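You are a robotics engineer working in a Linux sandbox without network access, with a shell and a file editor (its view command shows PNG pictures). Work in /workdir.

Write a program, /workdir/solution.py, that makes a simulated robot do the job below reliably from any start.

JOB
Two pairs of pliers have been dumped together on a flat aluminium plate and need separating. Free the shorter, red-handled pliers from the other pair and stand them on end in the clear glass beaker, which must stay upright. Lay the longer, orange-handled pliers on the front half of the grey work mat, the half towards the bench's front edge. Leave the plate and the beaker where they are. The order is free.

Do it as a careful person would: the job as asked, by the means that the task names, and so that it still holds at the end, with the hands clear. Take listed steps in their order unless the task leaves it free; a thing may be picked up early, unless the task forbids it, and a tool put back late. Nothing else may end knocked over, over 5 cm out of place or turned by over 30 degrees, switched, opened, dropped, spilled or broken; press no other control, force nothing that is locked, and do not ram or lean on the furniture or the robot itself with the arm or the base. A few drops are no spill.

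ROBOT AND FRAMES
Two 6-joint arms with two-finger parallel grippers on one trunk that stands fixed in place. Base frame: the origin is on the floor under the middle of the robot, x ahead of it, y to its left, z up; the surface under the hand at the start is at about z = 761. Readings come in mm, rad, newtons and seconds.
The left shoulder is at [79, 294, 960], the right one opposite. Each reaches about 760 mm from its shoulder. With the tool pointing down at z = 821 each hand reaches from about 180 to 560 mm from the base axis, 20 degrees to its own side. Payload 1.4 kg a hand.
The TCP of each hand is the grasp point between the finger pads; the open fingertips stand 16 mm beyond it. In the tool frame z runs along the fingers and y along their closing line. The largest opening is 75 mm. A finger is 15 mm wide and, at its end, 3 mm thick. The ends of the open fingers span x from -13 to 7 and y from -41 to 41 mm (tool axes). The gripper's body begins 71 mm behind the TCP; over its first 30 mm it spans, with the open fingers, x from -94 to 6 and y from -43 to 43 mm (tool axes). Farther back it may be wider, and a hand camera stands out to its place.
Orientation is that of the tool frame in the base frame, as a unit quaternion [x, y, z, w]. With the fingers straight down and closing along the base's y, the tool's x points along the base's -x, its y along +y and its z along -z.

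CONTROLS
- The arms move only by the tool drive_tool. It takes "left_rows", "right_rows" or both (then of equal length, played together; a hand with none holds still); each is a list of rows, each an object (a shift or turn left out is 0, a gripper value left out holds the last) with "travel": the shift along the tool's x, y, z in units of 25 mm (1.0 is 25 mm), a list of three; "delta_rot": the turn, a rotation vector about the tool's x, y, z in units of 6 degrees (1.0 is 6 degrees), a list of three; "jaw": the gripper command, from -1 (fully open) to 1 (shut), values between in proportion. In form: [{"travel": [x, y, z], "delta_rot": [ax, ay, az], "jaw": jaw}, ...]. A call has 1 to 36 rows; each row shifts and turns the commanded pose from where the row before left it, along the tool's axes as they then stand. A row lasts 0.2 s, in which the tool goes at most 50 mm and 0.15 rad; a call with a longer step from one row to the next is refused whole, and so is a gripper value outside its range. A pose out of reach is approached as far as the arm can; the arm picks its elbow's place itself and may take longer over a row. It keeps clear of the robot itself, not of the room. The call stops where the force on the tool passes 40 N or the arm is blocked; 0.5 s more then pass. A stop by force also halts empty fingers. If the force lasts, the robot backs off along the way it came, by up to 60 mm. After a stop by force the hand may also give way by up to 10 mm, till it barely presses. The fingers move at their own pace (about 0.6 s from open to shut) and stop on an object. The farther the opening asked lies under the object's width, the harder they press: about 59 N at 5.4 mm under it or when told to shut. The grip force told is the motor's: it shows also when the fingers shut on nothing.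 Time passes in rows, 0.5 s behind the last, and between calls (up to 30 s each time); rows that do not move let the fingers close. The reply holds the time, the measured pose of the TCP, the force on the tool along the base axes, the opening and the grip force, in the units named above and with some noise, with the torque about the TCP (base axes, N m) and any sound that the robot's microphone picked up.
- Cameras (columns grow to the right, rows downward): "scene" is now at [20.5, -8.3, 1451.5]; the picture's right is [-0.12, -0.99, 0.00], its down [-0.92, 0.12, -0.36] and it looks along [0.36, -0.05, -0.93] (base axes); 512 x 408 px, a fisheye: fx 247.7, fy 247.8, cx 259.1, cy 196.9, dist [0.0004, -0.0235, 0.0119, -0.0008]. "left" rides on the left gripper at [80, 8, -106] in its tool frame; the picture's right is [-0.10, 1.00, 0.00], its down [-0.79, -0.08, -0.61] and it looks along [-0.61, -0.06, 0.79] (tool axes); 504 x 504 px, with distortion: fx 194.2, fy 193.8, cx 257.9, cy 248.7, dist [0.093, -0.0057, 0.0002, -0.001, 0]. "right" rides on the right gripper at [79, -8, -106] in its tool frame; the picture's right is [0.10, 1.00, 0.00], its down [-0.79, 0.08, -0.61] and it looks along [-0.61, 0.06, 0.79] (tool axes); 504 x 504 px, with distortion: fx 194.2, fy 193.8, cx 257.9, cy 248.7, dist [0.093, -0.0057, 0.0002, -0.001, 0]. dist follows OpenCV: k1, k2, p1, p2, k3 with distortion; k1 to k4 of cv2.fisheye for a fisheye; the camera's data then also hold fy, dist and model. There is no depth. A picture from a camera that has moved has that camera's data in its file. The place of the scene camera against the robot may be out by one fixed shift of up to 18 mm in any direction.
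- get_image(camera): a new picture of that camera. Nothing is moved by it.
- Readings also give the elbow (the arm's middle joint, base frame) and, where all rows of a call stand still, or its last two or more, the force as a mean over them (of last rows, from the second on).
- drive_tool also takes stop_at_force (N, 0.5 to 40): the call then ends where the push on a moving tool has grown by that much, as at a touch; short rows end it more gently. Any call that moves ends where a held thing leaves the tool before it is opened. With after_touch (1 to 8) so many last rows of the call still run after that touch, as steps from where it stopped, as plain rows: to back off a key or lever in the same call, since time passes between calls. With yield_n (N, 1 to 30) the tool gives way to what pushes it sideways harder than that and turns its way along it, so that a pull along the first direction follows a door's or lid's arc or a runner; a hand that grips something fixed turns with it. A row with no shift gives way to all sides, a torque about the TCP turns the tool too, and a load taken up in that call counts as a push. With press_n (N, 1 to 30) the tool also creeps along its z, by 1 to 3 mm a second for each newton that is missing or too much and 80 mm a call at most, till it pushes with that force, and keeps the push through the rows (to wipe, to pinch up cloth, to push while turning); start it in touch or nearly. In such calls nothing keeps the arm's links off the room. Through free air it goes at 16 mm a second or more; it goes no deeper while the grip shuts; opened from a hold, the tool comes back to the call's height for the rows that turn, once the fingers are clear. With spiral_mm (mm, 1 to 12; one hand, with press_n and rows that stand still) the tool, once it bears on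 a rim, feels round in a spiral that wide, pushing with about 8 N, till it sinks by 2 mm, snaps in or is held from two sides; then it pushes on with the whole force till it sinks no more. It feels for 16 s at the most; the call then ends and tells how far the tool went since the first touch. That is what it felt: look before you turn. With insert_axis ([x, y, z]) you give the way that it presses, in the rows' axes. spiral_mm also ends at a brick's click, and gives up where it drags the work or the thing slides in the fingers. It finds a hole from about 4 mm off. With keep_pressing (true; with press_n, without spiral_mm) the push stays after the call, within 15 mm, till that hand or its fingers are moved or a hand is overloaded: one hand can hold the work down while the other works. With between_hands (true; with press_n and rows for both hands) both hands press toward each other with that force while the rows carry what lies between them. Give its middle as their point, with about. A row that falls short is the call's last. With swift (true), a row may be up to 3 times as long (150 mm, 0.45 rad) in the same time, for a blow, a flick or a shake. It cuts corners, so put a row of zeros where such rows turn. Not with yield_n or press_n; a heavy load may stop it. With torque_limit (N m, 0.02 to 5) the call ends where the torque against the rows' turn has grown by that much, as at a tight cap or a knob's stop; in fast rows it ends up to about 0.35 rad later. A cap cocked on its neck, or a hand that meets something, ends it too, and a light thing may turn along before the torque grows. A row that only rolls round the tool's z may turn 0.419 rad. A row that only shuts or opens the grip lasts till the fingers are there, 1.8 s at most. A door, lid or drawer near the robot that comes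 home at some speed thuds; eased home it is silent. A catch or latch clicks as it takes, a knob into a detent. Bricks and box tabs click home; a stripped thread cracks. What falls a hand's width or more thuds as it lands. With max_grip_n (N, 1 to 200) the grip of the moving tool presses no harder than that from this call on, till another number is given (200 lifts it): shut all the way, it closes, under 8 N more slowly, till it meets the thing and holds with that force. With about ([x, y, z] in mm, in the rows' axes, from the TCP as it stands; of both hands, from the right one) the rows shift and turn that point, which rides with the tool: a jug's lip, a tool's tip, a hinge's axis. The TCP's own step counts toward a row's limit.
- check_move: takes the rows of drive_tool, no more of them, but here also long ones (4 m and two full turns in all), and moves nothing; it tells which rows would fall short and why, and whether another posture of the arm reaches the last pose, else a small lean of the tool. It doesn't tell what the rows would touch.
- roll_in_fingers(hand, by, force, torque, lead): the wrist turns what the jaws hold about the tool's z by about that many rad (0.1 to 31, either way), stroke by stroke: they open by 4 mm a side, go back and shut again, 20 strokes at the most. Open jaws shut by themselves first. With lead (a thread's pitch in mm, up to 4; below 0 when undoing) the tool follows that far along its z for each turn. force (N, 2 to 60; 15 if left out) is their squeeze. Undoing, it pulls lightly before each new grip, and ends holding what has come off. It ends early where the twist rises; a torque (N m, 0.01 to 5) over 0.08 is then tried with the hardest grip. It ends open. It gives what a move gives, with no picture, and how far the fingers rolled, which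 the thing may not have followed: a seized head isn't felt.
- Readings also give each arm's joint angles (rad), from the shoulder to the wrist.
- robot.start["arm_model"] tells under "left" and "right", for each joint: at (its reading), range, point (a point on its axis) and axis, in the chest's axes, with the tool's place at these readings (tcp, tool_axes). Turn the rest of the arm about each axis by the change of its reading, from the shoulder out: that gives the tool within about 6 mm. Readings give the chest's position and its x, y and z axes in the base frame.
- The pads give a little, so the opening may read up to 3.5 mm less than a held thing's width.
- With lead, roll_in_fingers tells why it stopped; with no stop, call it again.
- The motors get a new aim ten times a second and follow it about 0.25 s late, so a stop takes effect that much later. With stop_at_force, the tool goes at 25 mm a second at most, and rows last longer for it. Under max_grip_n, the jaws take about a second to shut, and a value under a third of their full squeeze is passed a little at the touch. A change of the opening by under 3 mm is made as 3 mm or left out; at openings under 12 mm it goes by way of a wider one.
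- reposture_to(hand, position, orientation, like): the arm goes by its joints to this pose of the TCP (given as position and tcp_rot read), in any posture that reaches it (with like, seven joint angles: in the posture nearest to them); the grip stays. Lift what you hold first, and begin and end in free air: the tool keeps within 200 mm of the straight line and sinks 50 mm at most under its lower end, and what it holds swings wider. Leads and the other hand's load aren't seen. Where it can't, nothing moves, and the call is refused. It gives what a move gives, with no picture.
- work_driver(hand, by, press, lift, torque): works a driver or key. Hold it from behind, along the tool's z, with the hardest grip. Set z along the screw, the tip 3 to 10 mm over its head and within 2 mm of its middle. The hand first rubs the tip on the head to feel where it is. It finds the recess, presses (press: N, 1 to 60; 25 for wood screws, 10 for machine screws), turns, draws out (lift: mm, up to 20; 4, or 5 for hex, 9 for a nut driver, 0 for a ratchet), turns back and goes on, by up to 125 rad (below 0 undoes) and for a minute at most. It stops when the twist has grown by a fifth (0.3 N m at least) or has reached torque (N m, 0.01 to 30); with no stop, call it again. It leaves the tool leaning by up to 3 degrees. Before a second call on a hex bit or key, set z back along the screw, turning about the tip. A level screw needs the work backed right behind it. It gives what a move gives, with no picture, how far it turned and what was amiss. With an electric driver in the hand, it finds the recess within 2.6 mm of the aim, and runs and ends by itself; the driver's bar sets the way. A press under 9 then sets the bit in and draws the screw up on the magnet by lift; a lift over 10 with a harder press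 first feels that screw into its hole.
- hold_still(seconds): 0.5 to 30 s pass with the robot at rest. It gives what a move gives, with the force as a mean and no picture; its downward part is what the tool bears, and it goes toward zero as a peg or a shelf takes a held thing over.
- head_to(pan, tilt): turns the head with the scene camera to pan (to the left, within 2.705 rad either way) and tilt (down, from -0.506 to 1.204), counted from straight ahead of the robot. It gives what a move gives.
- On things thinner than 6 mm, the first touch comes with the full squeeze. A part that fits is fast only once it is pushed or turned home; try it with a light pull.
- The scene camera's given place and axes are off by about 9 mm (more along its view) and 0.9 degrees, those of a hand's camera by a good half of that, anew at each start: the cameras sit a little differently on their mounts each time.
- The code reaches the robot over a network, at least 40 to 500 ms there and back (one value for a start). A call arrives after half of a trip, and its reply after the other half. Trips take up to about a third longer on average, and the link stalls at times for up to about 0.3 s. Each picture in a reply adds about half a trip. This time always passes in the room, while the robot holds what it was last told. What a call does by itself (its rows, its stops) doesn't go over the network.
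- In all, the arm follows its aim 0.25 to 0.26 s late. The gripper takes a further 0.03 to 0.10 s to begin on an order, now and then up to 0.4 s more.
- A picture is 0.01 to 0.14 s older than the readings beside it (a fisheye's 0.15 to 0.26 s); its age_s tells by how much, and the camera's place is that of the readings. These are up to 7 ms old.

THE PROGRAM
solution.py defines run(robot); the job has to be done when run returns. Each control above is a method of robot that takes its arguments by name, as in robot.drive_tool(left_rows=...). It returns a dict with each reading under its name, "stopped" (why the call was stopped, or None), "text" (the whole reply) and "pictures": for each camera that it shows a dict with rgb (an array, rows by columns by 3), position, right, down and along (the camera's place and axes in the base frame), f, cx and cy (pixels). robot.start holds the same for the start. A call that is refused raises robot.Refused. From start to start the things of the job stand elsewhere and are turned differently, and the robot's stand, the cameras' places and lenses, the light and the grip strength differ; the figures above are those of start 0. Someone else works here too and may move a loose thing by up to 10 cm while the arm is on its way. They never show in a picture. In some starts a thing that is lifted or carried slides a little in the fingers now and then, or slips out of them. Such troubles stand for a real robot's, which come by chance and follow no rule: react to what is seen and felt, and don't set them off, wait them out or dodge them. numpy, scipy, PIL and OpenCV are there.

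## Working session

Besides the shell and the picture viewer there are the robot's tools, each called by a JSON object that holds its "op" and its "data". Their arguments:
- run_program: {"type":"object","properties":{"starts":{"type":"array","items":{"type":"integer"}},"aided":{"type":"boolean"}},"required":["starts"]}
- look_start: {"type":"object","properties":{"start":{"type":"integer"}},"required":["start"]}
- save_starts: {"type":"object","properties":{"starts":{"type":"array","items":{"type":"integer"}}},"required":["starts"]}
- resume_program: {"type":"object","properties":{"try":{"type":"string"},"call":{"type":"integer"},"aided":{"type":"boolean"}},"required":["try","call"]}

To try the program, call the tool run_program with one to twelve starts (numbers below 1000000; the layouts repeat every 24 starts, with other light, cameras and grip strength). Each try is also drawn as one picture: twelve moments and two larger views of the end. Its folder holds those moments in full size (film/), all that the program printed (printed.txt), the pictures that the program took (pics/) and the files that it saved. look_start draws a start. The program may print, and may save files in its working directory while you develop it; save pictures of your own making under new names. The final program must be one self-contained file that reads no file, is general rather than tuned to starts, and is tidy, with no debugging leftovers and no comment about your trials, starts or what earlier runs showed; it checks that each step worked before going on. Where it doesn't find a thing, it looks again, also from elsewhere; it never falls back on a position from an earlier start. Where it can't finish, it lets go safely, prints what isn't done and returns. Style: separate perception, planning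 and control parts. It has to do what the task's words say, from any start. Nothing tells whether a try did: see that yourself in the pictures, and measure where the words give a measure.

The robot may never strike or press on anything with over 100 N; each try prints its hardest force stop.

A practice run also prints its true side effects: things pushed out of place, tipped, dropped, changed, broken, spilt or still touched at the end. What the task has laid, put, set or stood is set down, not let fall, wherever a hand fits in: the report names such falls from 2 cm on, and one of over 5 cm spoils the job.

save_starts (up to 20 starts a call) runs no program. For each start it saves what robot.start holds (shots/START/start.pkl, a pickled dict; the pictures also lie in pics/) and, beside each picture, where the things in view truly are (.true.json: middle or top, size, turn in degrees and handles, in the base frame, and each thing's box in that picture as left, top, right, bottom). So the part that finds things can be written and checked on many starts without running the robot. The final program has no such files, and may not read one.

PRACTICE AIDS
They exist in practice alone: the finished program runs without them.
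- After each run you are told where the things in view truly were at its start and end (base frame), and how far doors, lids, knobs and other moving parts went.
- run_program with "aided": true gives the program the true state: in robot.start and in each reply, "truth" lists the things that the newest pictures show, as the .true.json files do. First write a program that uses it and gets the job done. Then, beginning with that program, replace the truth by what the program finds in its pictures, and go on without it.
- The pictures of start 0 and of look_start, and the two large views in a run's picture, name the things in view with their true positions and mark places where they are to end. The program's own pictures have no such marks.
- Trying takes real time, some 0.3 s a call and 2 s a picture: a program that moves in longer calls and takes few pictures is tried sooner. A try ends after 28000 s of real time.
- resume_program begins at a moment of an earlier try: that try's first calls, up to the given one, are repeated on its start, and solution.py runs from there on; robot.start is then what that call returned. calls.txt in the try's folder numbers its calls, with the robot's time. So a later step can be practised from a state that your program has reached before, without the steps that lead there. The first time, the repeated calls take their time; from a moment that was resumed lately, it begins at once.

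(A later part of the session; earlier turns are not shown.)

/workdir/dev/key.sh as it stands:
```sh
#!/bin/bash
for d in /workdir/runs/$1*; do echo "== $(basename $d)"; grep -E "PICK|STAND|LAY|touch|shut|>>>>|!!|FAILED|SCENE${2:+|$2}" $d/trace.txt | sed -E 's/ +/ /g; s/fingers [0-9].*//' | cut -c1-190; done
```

{"op": "run_program", "data": {"starts": [86,88,89,91,93,44,59,74]}}

```text
start 86: the program ran to its end; ended at 184 s after 115 calls; force stops 0; side effects: none; picture: runs/044_start86/film.png
truly, at the start (base frame, mm): pliers middle [320.0, 85.0, 789.0], turned -91.0 degrees; water pump pliers middle [320.0, 79.0, 777.0], turned -90.0 degrees; grey work mat top [530.0, 215.0, 762.0], turned -90.0 degrees; big fan flashlight button middle [490.0, 238.0, 910.0], slid to -0.0 (shut 0.0, open 1.0); big fan flashlight middle [523.0, 228.0, 882.0], turned 73.0 degrees; aluminium cooling plate middle [320.0, 80.0, 765.0], turned -90.0 degrees; lab beaker middle [350.0, -167.0, 808.0], turned -152.0 degrees; big fan flashlight tail cap middle [524.0, 228.0, 772.0], turned 73.0 degrees; nail brush middle [460.0, -135.0, 778.0], turned -85.0 degrees; cotton swab middle [495.0, -45.0, 764.0], turned -10.0 degrees; battery pack middle [520.0, 475.0, 816.0], turned 60.0 degrees; solder spool middle [491.0, -246.0, 782.0], turned -60.0 degrees; led board middle [550.0, -35.0, 764.0], turned -90.0 degrees; cotton swab middle [546.0, -122.0, 763.0], turned -3.0 degrees; cotton swab middle [542.0, -144.0, 763.0], turned 4.0 degrees; solder spool middle [673.0, 109.0, 783.0], turned -113.0 degrees
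truly, at the end (base frame, mm): pliers middle [356.0, -155.0, 850.0], turned -98.0 degrees; beaker top [348.0, -168.0, 765.0], turned -152.0 degrees; water pump pliers middle [466.0, 180.0, 770.0], turned 92.0 degrees; grey work mat top [530.0, 215.0, 762.0], turned -90.0 degrees; big fan flashlight middle [523.0, 228.0, 882.0], turned 73.0 degrees; battery pack middle [520.0, 475.0, 816.0], turned 60.0 degrees; lab beaker middle [350.0, -167.0, 808.0], turned -152.0 degrees; soldering iron cord middle [493.0, -450.0, 767.0]; battery cell middle [482.0, 556.0, 799.0], turned -90.0 degrees; alcohol bottle cap middle [475.0, -685.0, 894.0], turned -80.0 degrees; cell rack middle [465.0, 590.0, 776.0], turned -90.0 degrees; solder spool middle [491.0, -246.0, 782.0], turned -60.0 degrees; battery cell middle [482.0, 624.0, 799.0], turned -20.0 degrees; soldering iron middle [594.0, -330.0, 807.0], turned 0.0 degrees; alcohol bottle middle [475.0, -685.0, 830.0], turned -80.0 degrees; solder station heat dial middle [579.0, -511.0, 795.0], turned to -120.0 degrees (shut -120.0, open 120.0)
truly, parts that move: big fan flashlight button slides from 0 (shut) to 1 (open) mm: -0 at the start, -0 to -0 on the way, -0 at the end; solder station heat dial turns from -120 (shut) to 120 (open) degrees: -120 at the start, -120 to -120 on the way, -120 at the end; charger go key slides from 0 (shut) to 2 (open) mm: -0 at the start, -0 to -0 on the way, -0 at the end; fine tweezers arm turns from 0 (shut) to 2 (open) degrees: -0 at the start, -0 to -0 on the way, -0 at the end; big fan flashlight cooling fan turns from 0 (shut) to 360 (open) degrees: -0 at the start, -0 to -0 on the way, -0 at the end
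T 183

start 88: the program ran to its end; ended at 146 s after 107 calls; force stops 0; side effects: none; picture: runs/044_start88/film.png
truly, at the start (base frame, mm): pliers middle [420.0, 35.0, 789.0], turned -91.0 degrees; beaker top [444.0, -166.0, 765.0], turned -94.0 degrees; water pump pliers middle [420.0, 29.0, 777.0], turned -90.0 degrees; grey work mat top [630.0, 165.0, 762.0], turned -90.0 degrees; aluminium cooling plate middle [420.0, 30.0, 765.0], turned -90.0 degrees; lab beaker middle [444.0, -164.0, 808.0], turned -94.0 degrees; big fan flashlight button middle [590.0, 188.0, 910.0], slid to -0.0 (shut 0.0, open 1.0); big fan flashlight middle [623.0, 178.0, 882.0], turned 73.0 degrees; nail brush middle [560.0, -185.0, 778.0], turned -85.0 degrees; big fan flashlight tail cap middle [624.0, 178.0, 772.0], turned 73.0 degrees; cotton swab middle [595.0, -95.0, 764.0], turned -10.0 degrees; solder spool middle [591.0, -296.0, 782.0], turned -60.0 degrees; cotton swab middle [646.0, -172.0, 763.0], turned -3.0 degrees; led board middle [650.0, -85.0, 764.0], turned -90.0 degrees
truly, at the end (base frame, mm): pliers middle [452.0, -155.0, 849.0], turned -106.0 degrees; beaker top [445.0, -167.0, 765.0], turned -94.0 degrees; water pump pliers middle [573.0, 240.0, 770.0], turned -92.0 degrees; grey work mat top [630.0, 165.0, 762.0], turned -90.0 degrees; lab beaker middle [445.0, -165.0, 808.0], turned -94.0 degrees; battery cell middle [582.0, 506.0, 799.0], turned -90.0 degrees; cell rack middle [565.0, 540.0, 776.0], turned -90.0 degrees; battery pack middle [620.0, 425.0, 816.0], turned 60.0 degrees; battery cell middle [582.0, 574.0, 799.0], turned -20.0 degrees; solder spool middle [591.0, -296.0, 782.0], turned -60.0 degrees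; soldering iron cord middle [593.0, -500.0, 767.0]; big fan flashlight middle [623.0, 178.0, 882.0], turned 73.0 degrees
truly, parts that move: big fan flashlight button slides from 0 (shut) to 1 (open) mm: -0 at the start, -0 to -0 on the way, -0 at the end; fine tweezers arm turns from 0 (shut) to 2 (open) degrees: -0 at the start, -0 to -0 on the way, -0 at the end; big fan flashlight cooling fan turns from 0 (shut) to 360 (open) degrees: -0 at the start, -0 to -0 on the way, -0 at the end; charger lid turns from 0 (shut) to 105 (open) degrees: -0 at the start, -0 to -0 on the way, -0 at the end; black tweezers arm turns from 0 (shut) to 4 (open) degrees: -0 at the start, -0 to -0 on the way, -0 at the end
T 146

start 89: the program ran to its end; ended at 200 s after 135 calls; force stops 0; side effects: none; picture: runs/044_start89/film.png
truly, at the start (base frame, mm): pliers middle [370.0, 135.0, 789.0], turned -91.0 degrees; water pump pliers middle [370.0, 129.0, 777.0], turned -90.0 degrees; grey work mat top [580.0, 265.0, 762.0], turned -90.0 degrees; lab beaker middle [347.0, -266.0, 808.0], turned -26.0 degrees; aluminium cooling plate middle [370.0, 130.0, 765.0], turned -90.0 degrees; big fan flashlight button middle [540.0, 288.0, 910.0], slid to -0.0 (shut 0.0, open 1.0); big fan flashlight middle [573.0, 278.0, 882.0], turned 73.0 degrees; nail brush middle [510.0, -85.0, 778.0], turned -85.0 degrees; solder spool middle [541.0, -196.0, 782.0], turned -60.0 degrees; cotton swab middle [545.0, 5.0, 764.0], turned -10.0 degrees; big fan flashlight tail cap middle [574.0, 278.0, 772.0], turned 73.0 degrees; cotton swab middle [592.0, -94.0, 763.0], turned 4.0 degrees; cotton swab middle [596.0, -72.0, 763.0], turned -3.0 degrees; led board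 middle [600.0, 15.0, 764.0], turned -90.0 degrees; fine tweezers arm middle [634.0, -4.0, 765.0], turned to -0.0 degrees (shut 0.0, open 2.0); led board middle [640.0, -170.0, 762.0], turned -10.0 degrees
truly, at the end (base frame, mm): pliers middle [359.0, -259.0, 848.0], turned -110.0 degrees; water pump pliers middle [514.0, 216.0, 770.0], turned 94.0 degrees; grey work mat top [580.0, 265.0, 762.0], turned -90.0 degrees; lab beaker middle [349.0, -267.0, 808.0], turned -25.0 degrees; big fan flashlight middle [573.0, 278.0, 882.0], turned 73.0 degrees; alcohol bottle cap middle [525.0, -635.0, 894.0], turned -80.0 degrees; soldering iron cord middle [543.0, -400.0, 767.0]; battery pack middle [570.0, 525.0, 816.0], turned 60.0 degrees; battery cell middle [532.0, 606.0, 799.0], turned -90.0 degrees; alcohol bottle middle [525.0, -635.0, 830.0], turned -80.0 degrees; aluminium cooling plate middle [371.0, 129.0, 765.0], turned -90.0 degrees; cell rack middle [515.0, 640.0, 776.0], turned -90.0 degrees; solder spool middle [541.0, -196.0, 782.0], turned -60.0 degrees; battery cell middle [532.0, 674.0, 799.0], turned -20.0 degrees; big fan flashlight tail cap middle [574.0, 278.0, 772.0], turned 73.0 degrees; soldering iron middle [644.0, -280.0, 807.0], turned 0.0 degrees
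truly, parts that move: big fan flashlight button slides from 0 (shut) to 1 (open) mm: -0 at the start, -0 to -0 on the way, -0 at the end; fine tweezers arm turns from 0 (shut) to 2 (open) degrees: -0 at the start, -0 to -0 on the way, -0 at the end; solder station heat dial turns from -120 (shut) to 120 (open) degrees: -120 at the start, -120 to -120 on the way, -120 at the end; big fan flashlight cooling fan turns from 0 (shut) to 360 (open) degrees: -0 at the start, -0 to -0 on the way, -0 at the end
123 Setback: the orange pliers have slipped out of the fingers.
T 200

start 91: the program ran to its end; ended at 154 s after 104 calls; force stops 0; side effects: none; picture: runs/044_start91/film.png
truly, at the start (base frame, mm): pliers middle [320.0, 135.0, 789.0], turned -91.0 degrees; beaker top [291.0, -134.0, 765.0], turned 101.0 degrees; water pump pliers middle [320.0, 129.0, 777.0], turned -90.0 degrees; grey work mat top [530.0, 265.0, 762.0], turned -90.0 degrees; lab beaker middle [291.0, -136.0, 808.0], turned 101.0 degrees; big fan flashlight middle [523.0, 278.0, 882.0], turned 73.0 degrees; aluminium cooling plate middle [320.0, 130.0, 765.0], turned -90.0 degrees; nail brush middle [460.0, -85.0, 778.0], turned -85.0 degrees; solder spool middle [491.0, -196.0, 782.0], turned -60.0 degrees; big fan flashlight tail cap middle [524.0, 278.0, 772.0], turned 73.0 degrees; cotton swab middle [495.0, 5.0, 764.0], turned -10.0 degrees; cotton swab middle [542.0, -94.0, 763.0], turned 4.0 degrees; cotton swab middle [546.0, -72.0, 763.0], turned -3.0 degrees; led board middle [550.0, 15.0, 764.0], turned -90.0 degrees; led board middle [590.0, -170.0, 762.0], turned -10.0 degrees; soldering iron middle [594.0, -280.0, 807.0], turned 0.0 degrees
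truly, at the end (base frame, mm): pliers middle [308.0, -131.0, 851.0], turned 165.0 degrees; beaker top [293.0, -136.0, 765.0], turned 103.0 degrees; water pump pliers middle [473.0, 207.0, 770.0], turned 92.0 degrees; grey work mat top [530.0, 265.0, 762.0], turned -90.0 degrees; big fan flashlight middle [523.0, 278.0, 882.0], turned 73.0 degrees; alcohol bottle cap middle [475.0, -635.0, 894.0], turned -80.0 degrees; lab beaker middle [293.0, -138.0, 808.0], turned 103.0 degrees; soldering iron cord middle [493.0, -400.0, 767.0]; battery pack middle [520.0, 525.0, 816.0], turned 60.0 degrees; battery cell middle [482.0, 606.0, 799.0], turned -90.0 degrees; alcohol bottle middle [475.0, -635.0, 830.0], turned -80.0 degrees; aluminium cooling plate middle [320.0, 130.0, 765.0], turned -90.0 degrees; big fan flashlight tail cap middle [524.0, 278.0, 772.0], turned 73.0 degrees; solder spool middle [491.0, -196.0, 782.0], turned -60.0 degrees; soldering iron middle [594.0, -280.0, 807.0], turned 0.0 degrees; cell rack middle [465.0, 640.0, 776.0], turned -90.0 degrees
truly, parts that move: fine tweezers arm turns from 0 (shut) to 2 (open) degrees: -0 at the start, -0 to -0 on the way, -0 at the end; solder station heat dial turns from -120 (shut) to 120 (open) degrees: -120 at the start, -120 to -120 on the way, -120 at the end; solder station power switch turns from -12 (shut) to 12 (open) degrees: -12 at the start, -12 to -12 on the way, -12 at the end; big fan flashlight button slides from 0 (shut) to 1 (open) mm: -0 at the start, -0 to -0 on the way, -0 at the end; big fan flashlight cooling fan turns from 0 (shut) to 360 (open) degrees: -0 at the start, -0 to -0 on the way, -0 at the end
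T 153

start 93: the program ran to its end; ended at 224 s after 159 calls; force stops 0; side effects: none; picture: runs/044_start93/film.png
truly, at the start (base frame, mm): pliers middle [370.0, 85.0, 789.0], turned -91.0 degrees; beaker top [407.0, -186.0, 765.0], turned 86.0 degrees; water pump pliers middle [370.0, 79.0, 777.0], turned -90.0 degrees; grey work mat top [580.0, 215.0, 762.0], turned -90.0 degrees; aluminium cooling plate middle [370.0, 80.0, 765.0], turned -90.0 degrees; lab beaker middle [407.0, -188.0, 808.0], turned 86.0 degrees; big fan flashlight middle [573.0, 228.0, 882.0], turned 73.0 degrees; nail brush middle [510.0, -135.0, 778.0], turned -85.0 degrees; big fan flashlight tail cap middle [574.0, 228.0, 772.0], turned 73.0 degrees; cotton swab middle [545.0, -45.0, 764.0], turned -10.0 degrees; solder spool middle [541.0, -246.0, 782.0], turned -60.0 degrees; cotton swab middle [592.0, -144.0, 763.0], turned 4.0 degrees; cotton swab middle [596.0, -122.0, 763.0], turned -3.0 degrees; led board middle [600.0, -35.0, 764.0], turned -90.0 degrees; fine tweezers arm middle [634.0, -54.0, 765.0], turned to -0.0 degrees (shut 0.0, open 2.0)
truly, at the end (base frame, mm): pliers middle [418.0, -177.0, 851.0], turned -135.0 degrees; beaker top [407.0, -186.0, 765.0], turned 86.0 degrees; water pump pliers middle [523.0, 104.0, 770.0], turned -88.0 degrees; grey work mat top [580.0, 215.0, 762.0], turned -90.0 degrees; lab beaker middle [407.0, -188.0, 808.0], turned 86.0 degrees; big fan flashlight middle [573.0, 228.0, 882.0], turned 73.0 degrees; battery pack middle [570.0, 475.0, 816.0], turned 60.0 degrees; battery cell middle [532.0, 556.0, 799.0], turned -90.0 degrees; soldering iron cord middle [543.0, -450.0, 767.0]; alcohol bottle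 cap middle [525.0, -685.0, 894.0], turned -80.0 degrees; cell rack middle [515.0, 590.0, 776.0], turned -90.0 degrees; solder spool middle [541.0, -246.0, 782.0], turned -60.0 degrees; battery cell middle [532.0, 624.0, 799.0], turned -20.0 degrees; aluminium cooling plate middle [370.0, 80.0, 765.0], turned -90.0 degrees; soldering iron middle [644.0, -330.0, 807.0], turned 0.0 degrees; alcohol bottle middle [525.0, -685.0, 830.0], turned -80.0 degrees
truly, parts that move: fine tweezers arm turns from 0 (shut) to 2 (open) degrees: -0 at the start, -0 to -0 on the way, -0 at the end; big fan flashlight button slides from 0 (shut) to 1 (open) mm: -0 at the start, -0 to -0 on the way, -0 at the end; big fan flashlight cooling fan turns from 0 (shut) to 360 (open) degrees: -0 at the start, -0 to -0 on the way, -0 at the end
93 Setback: the orange pliers are not where they were.
T 224

start 44: the program ran to its end; ended at 278 s after 175 calls; force stops 0; side effects: none; picture: runs/044_start44/film.png
truly, at the start (base frame, mm): pliers middle [370.0, 35.0, 789.0], turned -91.0 degrees; beaker top [289.0, -189.0, 765.0], turned 118.0 degrees; water pump pliers middle [370.0, 29.0, 777.0], turned -90.0 degrees; grey work mat top [580.0, 165.0, 762.0], turned -90.0 degrees; lab beaker middle [290.0, -191.0, 808.0], turned 118.0 degrees; aluminium cooling plate middle [370.0, 30.0, 765.0], turned -90.0 degrees; big fan flashlight button middle [540.0, 188.0, 910.0], slid to -0.0 (shut 0.0, open 1.0); big fan flashlight middle [573.0, 178.0, 882.0], turned 73.0 degrees; nail brush middle [510.0, -185.0, 778.0], turned -85.0 degrees; big fan flashlight tail cap middle [574.0, 178.0, 772.0], turned 73.0 degrees; cotton swab middle [545.0, -95.0,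 764.0], turned -10.0 degrees; solder spool middle [541.0, -296.0, 782.0], turned -60.0 degrees; cotton swab middle [592.0, -194.0, 763.0], turned 4.0 degrees; cotton swab middle [596.0, -172.0, 763.0], turned -3.0 degrees; led board middle [600.0, -85.0, 764.0], turned -90.0 degrees; fine tweezers arm middle [634.0, -104.0, 765.0], turned to -0.0 degrees (shut 0.0, open 2.0)
truly, at the end (base frame, mm): pliers middle [302.0, -186.0, 849.0], turned -141.0 degrees; beaker top [289.0, -190.0, 765.0], turned 118.0 degrees; water pump pliers middle [529.0, 52.0, 770.0], turned -84.0 degrees; grey work mat top [580.0, 165.0, 762.0], turned -90.0 degrees; lab beaker middle [290.0, -191.0, 808.0], turned 118.0 degrees; battery cell middle [532.0, 506.0, 799.0], turned -90.0 degrees; battery pack middle [570.0, 425.0, 816.0], turned 60.0 degrees; cell rack middle [515.0, 540.0, 776.0], turned -90.0 degrees; battery cell middle [532.0, 574.0, 799.0], turned -20.0 degrees; solder spool middle [541.0, -296.0, 782.0], turned -60.0 degrees; soldering iron cord middle [543.0, -500.0, 767.0]; big fan flashlight middle [573.0, 178.0, 882.0], turned 73.0 degrees; nail brush middle [510.0, -185.0, 778.0], turned -85.0 degrees; soldering iron middle [644.0, -380.0, 807.0], turned 0.0 degrees; alcohol bottle cap middle [525.0, -735.0, 894.0], turned -80.0 degrees
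truly, parts that move: big fan flashlight button slides from 0 (shut) to 1 (open) mm: -0 at the start, -0 to -0 on the way, -0 at the end; fine tweezers arm turns from 0 (shut) to 2 (open) degrees: -0 at the start, -0 to -0 on the way, -0 at the end; charger go key slides from 0 (shut) to 2 (open) mm: -0 at the start, -0 to -0 on the way, -0 at the end; big fan flashlight cooling fan turns from 0 (shut) to 360 (open) degrees: -0 at the start, -0 to -0 on the way, -0 at the end; charger lid turns from 0 (shut) to 105 (open) degrees: -0 at the start, -0 to -0 on the way, -0 at the end
140 Setback: the orange pliers have slipped out of the fingers.
193 Setback: the orange pliers have slipped out of the fingers.
T 277

start 59: the program ran to its end; ended at 542 s after 321 calls; force stops 0; side effects: none; picture: runs/044_start59/film.png
truly, at the start (base frame, mm): pliers middle [420.0, 135.0, 789.0], turned -91.0 degrees; beaker top [446.0, -98.0, 765.0], turned -114.0 degrees; water pump pliers middle [420.0, 129.0, 777.0], turned -90.0 degrees; grey work mat top [630.0, 265.0, 762.0], turned -90.0 degrees; lab beaker middle [447.0, -96.0, 808.0], turned -114.0 degrees; aluminium cooling plate middle [420.0, 130.0, 765.0], turned -90.0 degrees; big fan flashlight button middle [590.0, 288.0, 910.0], slid to -0.0 (shut 0.0, open 1.0); nail brush middle [560.0, -85.0, 778.0], turned -85.0 degrees; big fan flashlight middle [623.0, 278.0, 882.0], turned 73.0 degrees; solder spool middle [591.0, -196.0, 782.0], turned -60.0 degrees; cotton swab middle [595.0, 5.0, 764.0], turned -10.0 degrees; cotton swab middle [642.0, -94.0, 763.0], turned 4.0 degrees; big fan flashlight tail cap middle [624.0, 278.0, 772.0], turned 73.0 degrees; cotton swab middle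 [646.0, -72.0, 763.0], turned -3.0 degrees; led board middle [650.0, 15.0, 764.0], turned -90.0 degrees; fine tweezers arm middle [684.0, -4.0, 765.0], turned to -0.0 degrees (shut 0.0, open 2.0)
truly, at the end (base frame, mm): pliers middle [455.0, -84.0, 850.0], turned -86.0 degrees; water pump pliers middle [565.0, 417.0, 770.0], turned -91.0 degrees; grey work mat top [630.0, 265.0, 762.0], turned -90.0 degrees; big fan flashlight middle [623.0, 278.0, 882.0], turned 73.0 degrees; alcohol bottle cap middle [575.0, -635.0, 894.0], turned -80.0 degrees; aluminium cooling plate middle [421.0, 130.0, 765.0], turned -90.0 degrees; soldering iron cord middle [593.0, -400.0, 767.0]; lab beaker middle [447.0, -97.0, 808.0], turned -114.0 degrees; battery pack middle [620.0, 525.0, 816.0], turned 60.0 degrees; battery cell middle [582.0, 606.0, 799.0], turned -90.0 degrees; alcohol bottle middle [575.0, -635.0, 830.0], turned -80.0 degrees
truly, parts that move: big fan flashlight button slides from 0 (shut) to 1 (open) mm: -0 at the start, -0 to -0 on the way, -0 at the end; fine tweezers arm turns from 0 (shut) to 2 (open) degrees: -0 at the start, -0 to -0 on the way, -0 at the end; big fan flashlight cooling fan turns from 0 (shut) to 360 (open) degrees: -0 at the start, -0 to -0 on the way, -0 at the end; charger lid turns from 0 (shut) to 105 (open) degrees: -0 at the start, -0 to -0 on the way, -0 at the end
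46 Setback: the red pliers have slipped out of the fingers.
107 Setback: the fingers do not get round the red pliers.
240 Setback: the red pliers have slipped out of the fingers.
395 Setback: the orange pliers have slipped out of the fingers.
449 Setback: the orange pliers have slipped out of the fingers.
T 541

start 74: the program ran to its end; ended at 181 s after 103 calls; force stops 0; side effects: none; picture: runs/044_start74/film.png
truly, at the start (base frame, mm): pliers middle [320.0, 135.0, 789.0], turned -91.0 degrees; beaker top [383.0, -226.0, 765.0], turned 64.0 degrees; water pump pliers middle [320.0, 129.0, 777.0], turned -90.0 degrees; grey work mat top [530.0, 265.0, 762.0], turned -90.0 degrees; aluminium cooling plate middle [320.0, 130.0, 765.0], turned -90.0 degrees; lab beaker middle [382.0, -228.0, 808.0], turned 64.0 degrees; nail brush middle [460.0, -85.0, 778.0], turned -85.0 degrees; big fan flashlight button middle [490.0, 288.0, 910.0], slid to -0.0 (shut 0.0, open 1.0); big fan flashlight middle [523.0, 278.0, 882.0], turned 73.0 degrees; cotton swab middle [495.0, 5.0, 764.0], turned -10.0 degrees; solder spool middle [491.0, -196.0, 782.0], turned -60.0 degrees; cotton swab middle [542.0, -94.0, 763.0], turned 4.0 degrees; cotton swab middle [546.0, -72.0, 763.0], turned -3.0 degrees; led board middle [550.0, 15.0, 764.0], turned -90.0 degrees; big fan flashlight tail cap middle [524.0, 278.0, 772.0], turned 73.0 degrees; fine tweezers arm middle [584.0, -4.0, 765.0], turned to -0.0 degrees (shut 0.0, open 2.0)
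truly, at the end (base frame, mm): pliers middle [396.0, -239.0, 851.0], turned 108.0 degrees; beaker top [383.0, -226.0, 765.0], turned 64.0 degrees; water pump pliers middle [468.0, 202.0, 770.0], turned 92.0 degrees; grey work mat top [530.0, 265.0, 762.0], turned -90.0 degrees; big fan flashlight middle [523.0, 278.0, 882.0], turned 73.0 degrees; lab beaker middle [382.0, -228.0, 808.0], turned 64.0 degrees; alcohol bottle cap middle [475.0, -635.0, 894.0], turned -80.0 degrees; soldering iron cord middle [493.0, -400.0, 767.0]; battery pack middle [520.0, 525.0, 816.0], turned 60.0 degrees; battery cell middle [482.0, 606.0, 799.0], turned -90.0 degrees; alcohol bottle middle [475.0, -635.0, 830.0], turned -80.0 degrees; aluminium cooling plate middle [320.0, 130.0, 765.0], turned -90.0 degrees; cell rack middle [465.0, 640.0, 776.0], turned -90.0 degrees; big fan flashlight tail cap middle [524.0, 278.0, 772.0], turned 73.0 degrees; solder spool middle [491.0, -196.0, 782.0], turned -60.0 degrees; soldering iron middle [594.0, -280.0, 807.0], turned 0.0 degrees
truly, parts that move: big fan flashlight button slides from 0 (shut) to 1 (open) mm: -0 at the start, -0 to -0 on the way, -0 at the end; fine tweezers arm turns from 0 (shut) to 2 (open) degrees: -0 at the start, -0 to -0 on the way, -0 at the end; solder station heat dial turns from -120 (shut) to 120 (open) degrees: -120 at the start, -120 to -120 on the way, -120 at the end; big fan flashlight cooling fan turns from 0 (shut) to 360 (open) degrees: -0 at the start, -0 to -0 on the way, -0 at the end
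T 181
```

```bash
cd /workdir; for d in runs/044_*; do echo "== $d"; sed -E 's/ +/ /g; s/fingers [0-9].*//' $d/trace.txt | awk '/squeeze/{k=4} k>0{print; k--} /behind/{print}' | grep -v "move to" | cut -c1-130; done; cat dev/ends.py; cd dev; python3 ends.py 044
```

```text
== runs/044_start44
 38.5 #8 behind False 1/16
 71.5 squeeze 53.8 
 80.3 touch True F 0.6 lowest z 766.4 ypr [ -92.3 88.7 -159.4] lag [-2.2 2.6 0.4]
 80.3 #15 held 50/65 change [ 0.1 0.1 -0. ] [-0.1 -0.1 -0.2] grip at [ 5. -0.2 11.9] splay 0.0
== runs/044_start59
166.2 #21 behind False 0/4
313.8 squeeze 54.0 
325.6 touch True F 0.0 lowest z 764.4 ypr [ -46.2 87.9 -142.7] lag [-4.2 1.7 -1.7]
325.6 #41 held 52/66 change [ 0.1 -0. -0. ] [ 0.5 -0.3 0.1] grip at [ 7.6 0.4 12.7] splay 0.1
== runs/044_start74
 41.5 #8 behind False 0/14
 68.9 squeeze 53.2 
 81.2 touch True F 0.2 lowest z 764.1 ypr [ -71.4 88.5 -168.8] lag [-2.9 3.1 -2. ]
 81.2 #13 held 54/65 change [0.4 0. 0. ] [ 0.1 -0.5 -0.2] grip at [ 3.6 -1.7 10.6] splay 0.0
== runs/044_start86
 38.6 #8 behind False 0/6
 65.6 squeeze 53.7 
 76.1 touch True F -1.1 lowest z 762.7 ypr [ -64.4 88.2 -176.4] lag [-2.7 2.2 -4.8]
 76.1 #13 held 50/65 change [0.3 0. 0. ] [ 0.2 -0.5 -0.1] grip at [ 1.9 -1.1 9.7] splay -0.0
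== runs/044_start88
 38.2 #8 behind False 0/5
 62.3 squeeze 52.4 
 70.2 touch True F -0.7 lowest z 765.8 ypr [ -43. 88.9 -140.6] lag [-3.4 3.9 -6.4]
 70.2 #13 held 55/65 change [ 0.2 0.1 -0.1] [-0.2 -0.1 -0.1] grip at [ 6.3 0.4 12. ] splay -0.2
== runs/044_start89
 36.1 #8 behind False 0/12
 62.6 squeeze 53.1 
 72.4 touch True F -0.1 lowest z 764.1 ypr [ -57.8 88.6 -147.8] lag [-2.5 4.2 -7.2]
 72.4 #13 held 44/64 change [ 0. 0. -0.] [ 0.2 0.3 -0.2] grip at [ 7.7 -0. 11.1] splay 0.0
== runs/044_start91
 37.0 #8 behind False 5/13
 61.5 squeeze 52.8 
 69.3 touch True F -0.6 lowest z 769.1 ypr [ -78.9 88.6 -145.8] lag [-3.5 0.2 0.9]
 69.3 #13 held 45/64 change [-0. 0.1 -0. ] [ 0.3 -0.1 -0.2] grip at [ 8.6 -1.1 11.7] splay -0.2
== runs/044_start93
 33.8 #8 behind False 0/15
 54.7 squeeze 53.6 
 63.2 touch True F 0.9 lowest z 765.0 ypr [ -54.7 88.2 -159.3] lag [-4.7 1. -7.7]
 63.2 #13 held 52/67 change [ 0.3 0.1 -0.1] [ 0.4 -0.4 -0.1] grip at [ 3.1 -1. 9.9] splay -0.0
# ends.py RUN : zoomed last scene picture of each start, round the mat's front half
from show import *
ims=[]
for f in sorted(glob.glob(f'/workdir/runs/{sys.argv[1]}_*/trace.pkl'),key=lambda f:int(f.split('start')[1].split('/')[0])):
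    L=pickle.load(open(f,'rb'))['log']; e=[e for e in L if e['kind']=='scene' and e['scene']][-1]
    v=View(e['pic']); v.pose=e['pose']; s=e['scene']; mat=s['mat']
    x,y=np.meshgrid(np.arange(40,-460,-1.6),np.arange(330,-560,-1.6),indexing='ij')
    px=v.project(carry(mat,np.stack([x,y,0*x+7],-1))).astype(np.float32)
    im=cv2.remap(v.rgb,px[...,0],px[...,1],cv2.INTER_CUBIC)
    o=[PL(p) for p in s['lying'] if p['cue']=='orange']; t=f.split('start')[1].split('/')[0]
    if o:
        q=carry(inverse(mat),o[0].footprint); t+=' front %.0f back %.0f side %.0f'%(q[:,0].min()+MAT_SIZE[0]/2,-q[:,0].max(),MAT_SIZE[1]/2-np.abs(q[:,1]).max())
    cv2.putText(im,t,(4,im.shape[0]-8),0,.6,(0,0,255),2); ims.append(im)
sheet(ims,3)
```

View /workdir/dev/a.png

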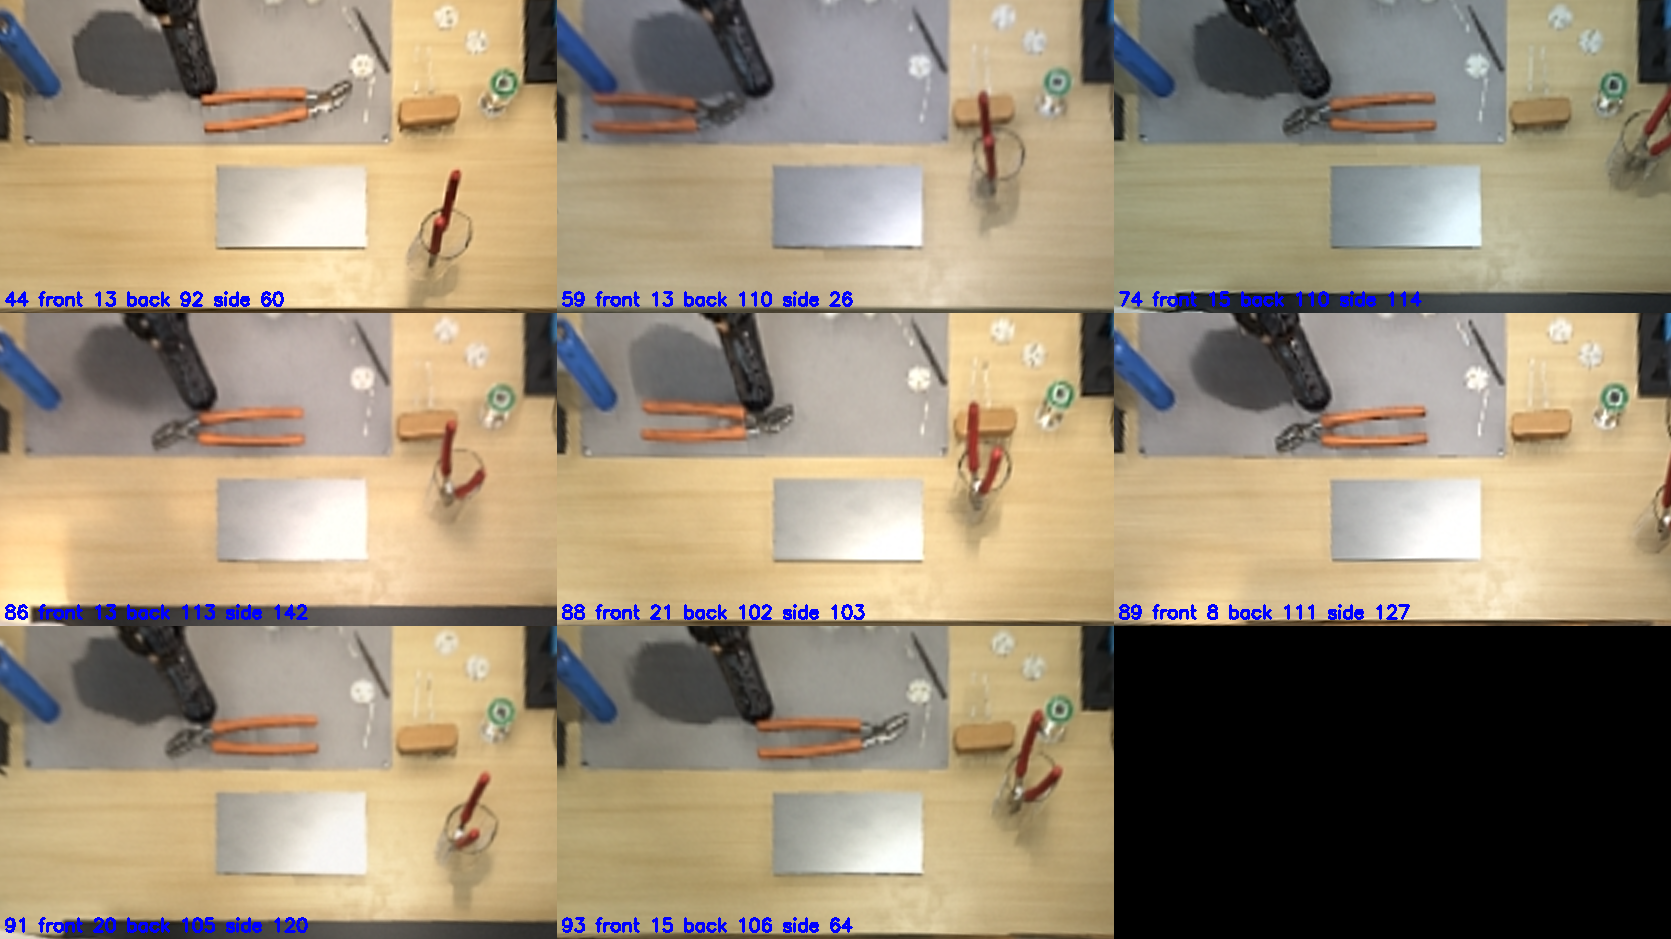

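```bash
cd /workdir && cat src/build.sh && wc -l src/*.py && cat src/p0_base.py
```

```text
#!/bin/bash
# build.sh [dev]: joins the parts into solution.py; "dev" appends the development trace
cd /workdir
cat src/p*.py > solution.py
[ "$1" = dev ] && cat dev/dbg.py >> solution.py
python -m py_compile solution.py && wc -l solution.py
  103 src/p0_base.py
  379 src/p1a_perception.py
  172 src/p1b_survey.py
   92 src/p1c_hand.py
  493 src/p2_planning.py
  549 src/p3_control.py
 1788 total
"""Separate two pairs of pliers: red on end into the beaker, orange onto the mat.

The file has four parts: geometry, perception, planning and control.
Lengths are in mm, angles in rad, poses are 4 x 4 matrices. The "world" is
the base frame as the scene camera sees it; each hand is tied to that world
anew with every picture that it takes.
"""
import itertools
from contextlib import contextmanager
from dataclasses import dataclass, replace
from functools import cached_property

import cv2
import numpy as np
from scipy import ndimage
from scipy.interpolate import CubicSpline
from scipy.spatial import cKDTree
from scipy.spatial.transform import Rotation

# ============================================================================
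# Geometry
# ============================================================================

DEG = np.pi / 180
UP = np.array([0.0, 0.0, 1.0])

BENCH_Z = 761.0
MAT_Z = BENCH_Z + 1.0
PLATE_Z = BENCH_Z + 8.0
MAT_SIZE = (368.5, 594.0)
PLATE_SIZE = (130.0, 240.0)
RIM_RADIUS = 34.0
RIM_Z = BENCH_Z + 93.5
BEAKER_DEPTH = 89.5

FULL_OPENING = 75.0
FINGER_THICKNESS = 3.0
FINGER_END = np.array([[7.0, 0.0, 16.0], [-12.0, 0.0, 16.0]])


def frame(position=(0, 0, 0), turn=(0, 0, 0)):
    """A pose from a position and a rotation vector or matrix."""
    turn = np.asarray(turn, float)
    pose = np.eye(4)
    pose[:3, :3] = turn if turn.ndim == 2 else Rotation.from_rotvec(turn).as_matrix()
    pose[:3, 3] = position
    return pose


def level_frame(x, y, z, yaw=0.0):
    return frame((x, y, z), (0, 0, yaw))


def flattened(pose, z):
    return level_frame(pose[0, 3], pose[1, 3], z, yaw_of(pose))


def shifted(pose, shift):
    """The pose moved along the world's axes."""
    return frame(shift) @ pose


def inverse(pose):
    return np.linalg.inv(pose)


def carry(pose, points):
    """Points given in a pose's own axes, in the axes that the pose is given in."""
    return np.asarray(points, float) @ pose[:3, :3].T + pose[:3, 3]


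def unit(vectors):
    vectors = np.asarray(vectors, float)
    return vectors / (np.linalg.norm(vectors, axis=-1, keepdims=True) + 1e-12)


def yaw_of(pose):
    return np.arctan2(pose[1, 0], pose[0, 0])


def turn_between(start, end):
    """The rotation vector from one pose to another, in the first one's axes."""
    return Rotation.from_matrix(start[:3, :3].T @ end[:3, :3]).as_rotvec()


def gap(first, second):
    """Distance and angle between two poses."""
    return (np.linalg.norm(first[:3, 3] - second[:3, 3]),
            np.linalg.norm(turn_between(first, second)))


def line_between(start, end, step, turn_step):
    """Evenly spaced poses after start, up to and including end."""
    distance, angle = gap(start, end)
    count = max(1, int(np.ceil(max(distance / step, angle / turn_step))))
    share = np.arange(1, count + 1)[:, None] / count
    poses = np.tile(np.eye(4), (count, 1, 1))
    turns = Rotation.from_rotvec(share * turn_between(start, end)).as_matrix()
    poses[:, :3, :3] = start[:3, :3] @ turns
    poses[:, :3, 3] = start[:3, 3] + share * (end[:3, 3] - start[:3, 3])
    return poses
```

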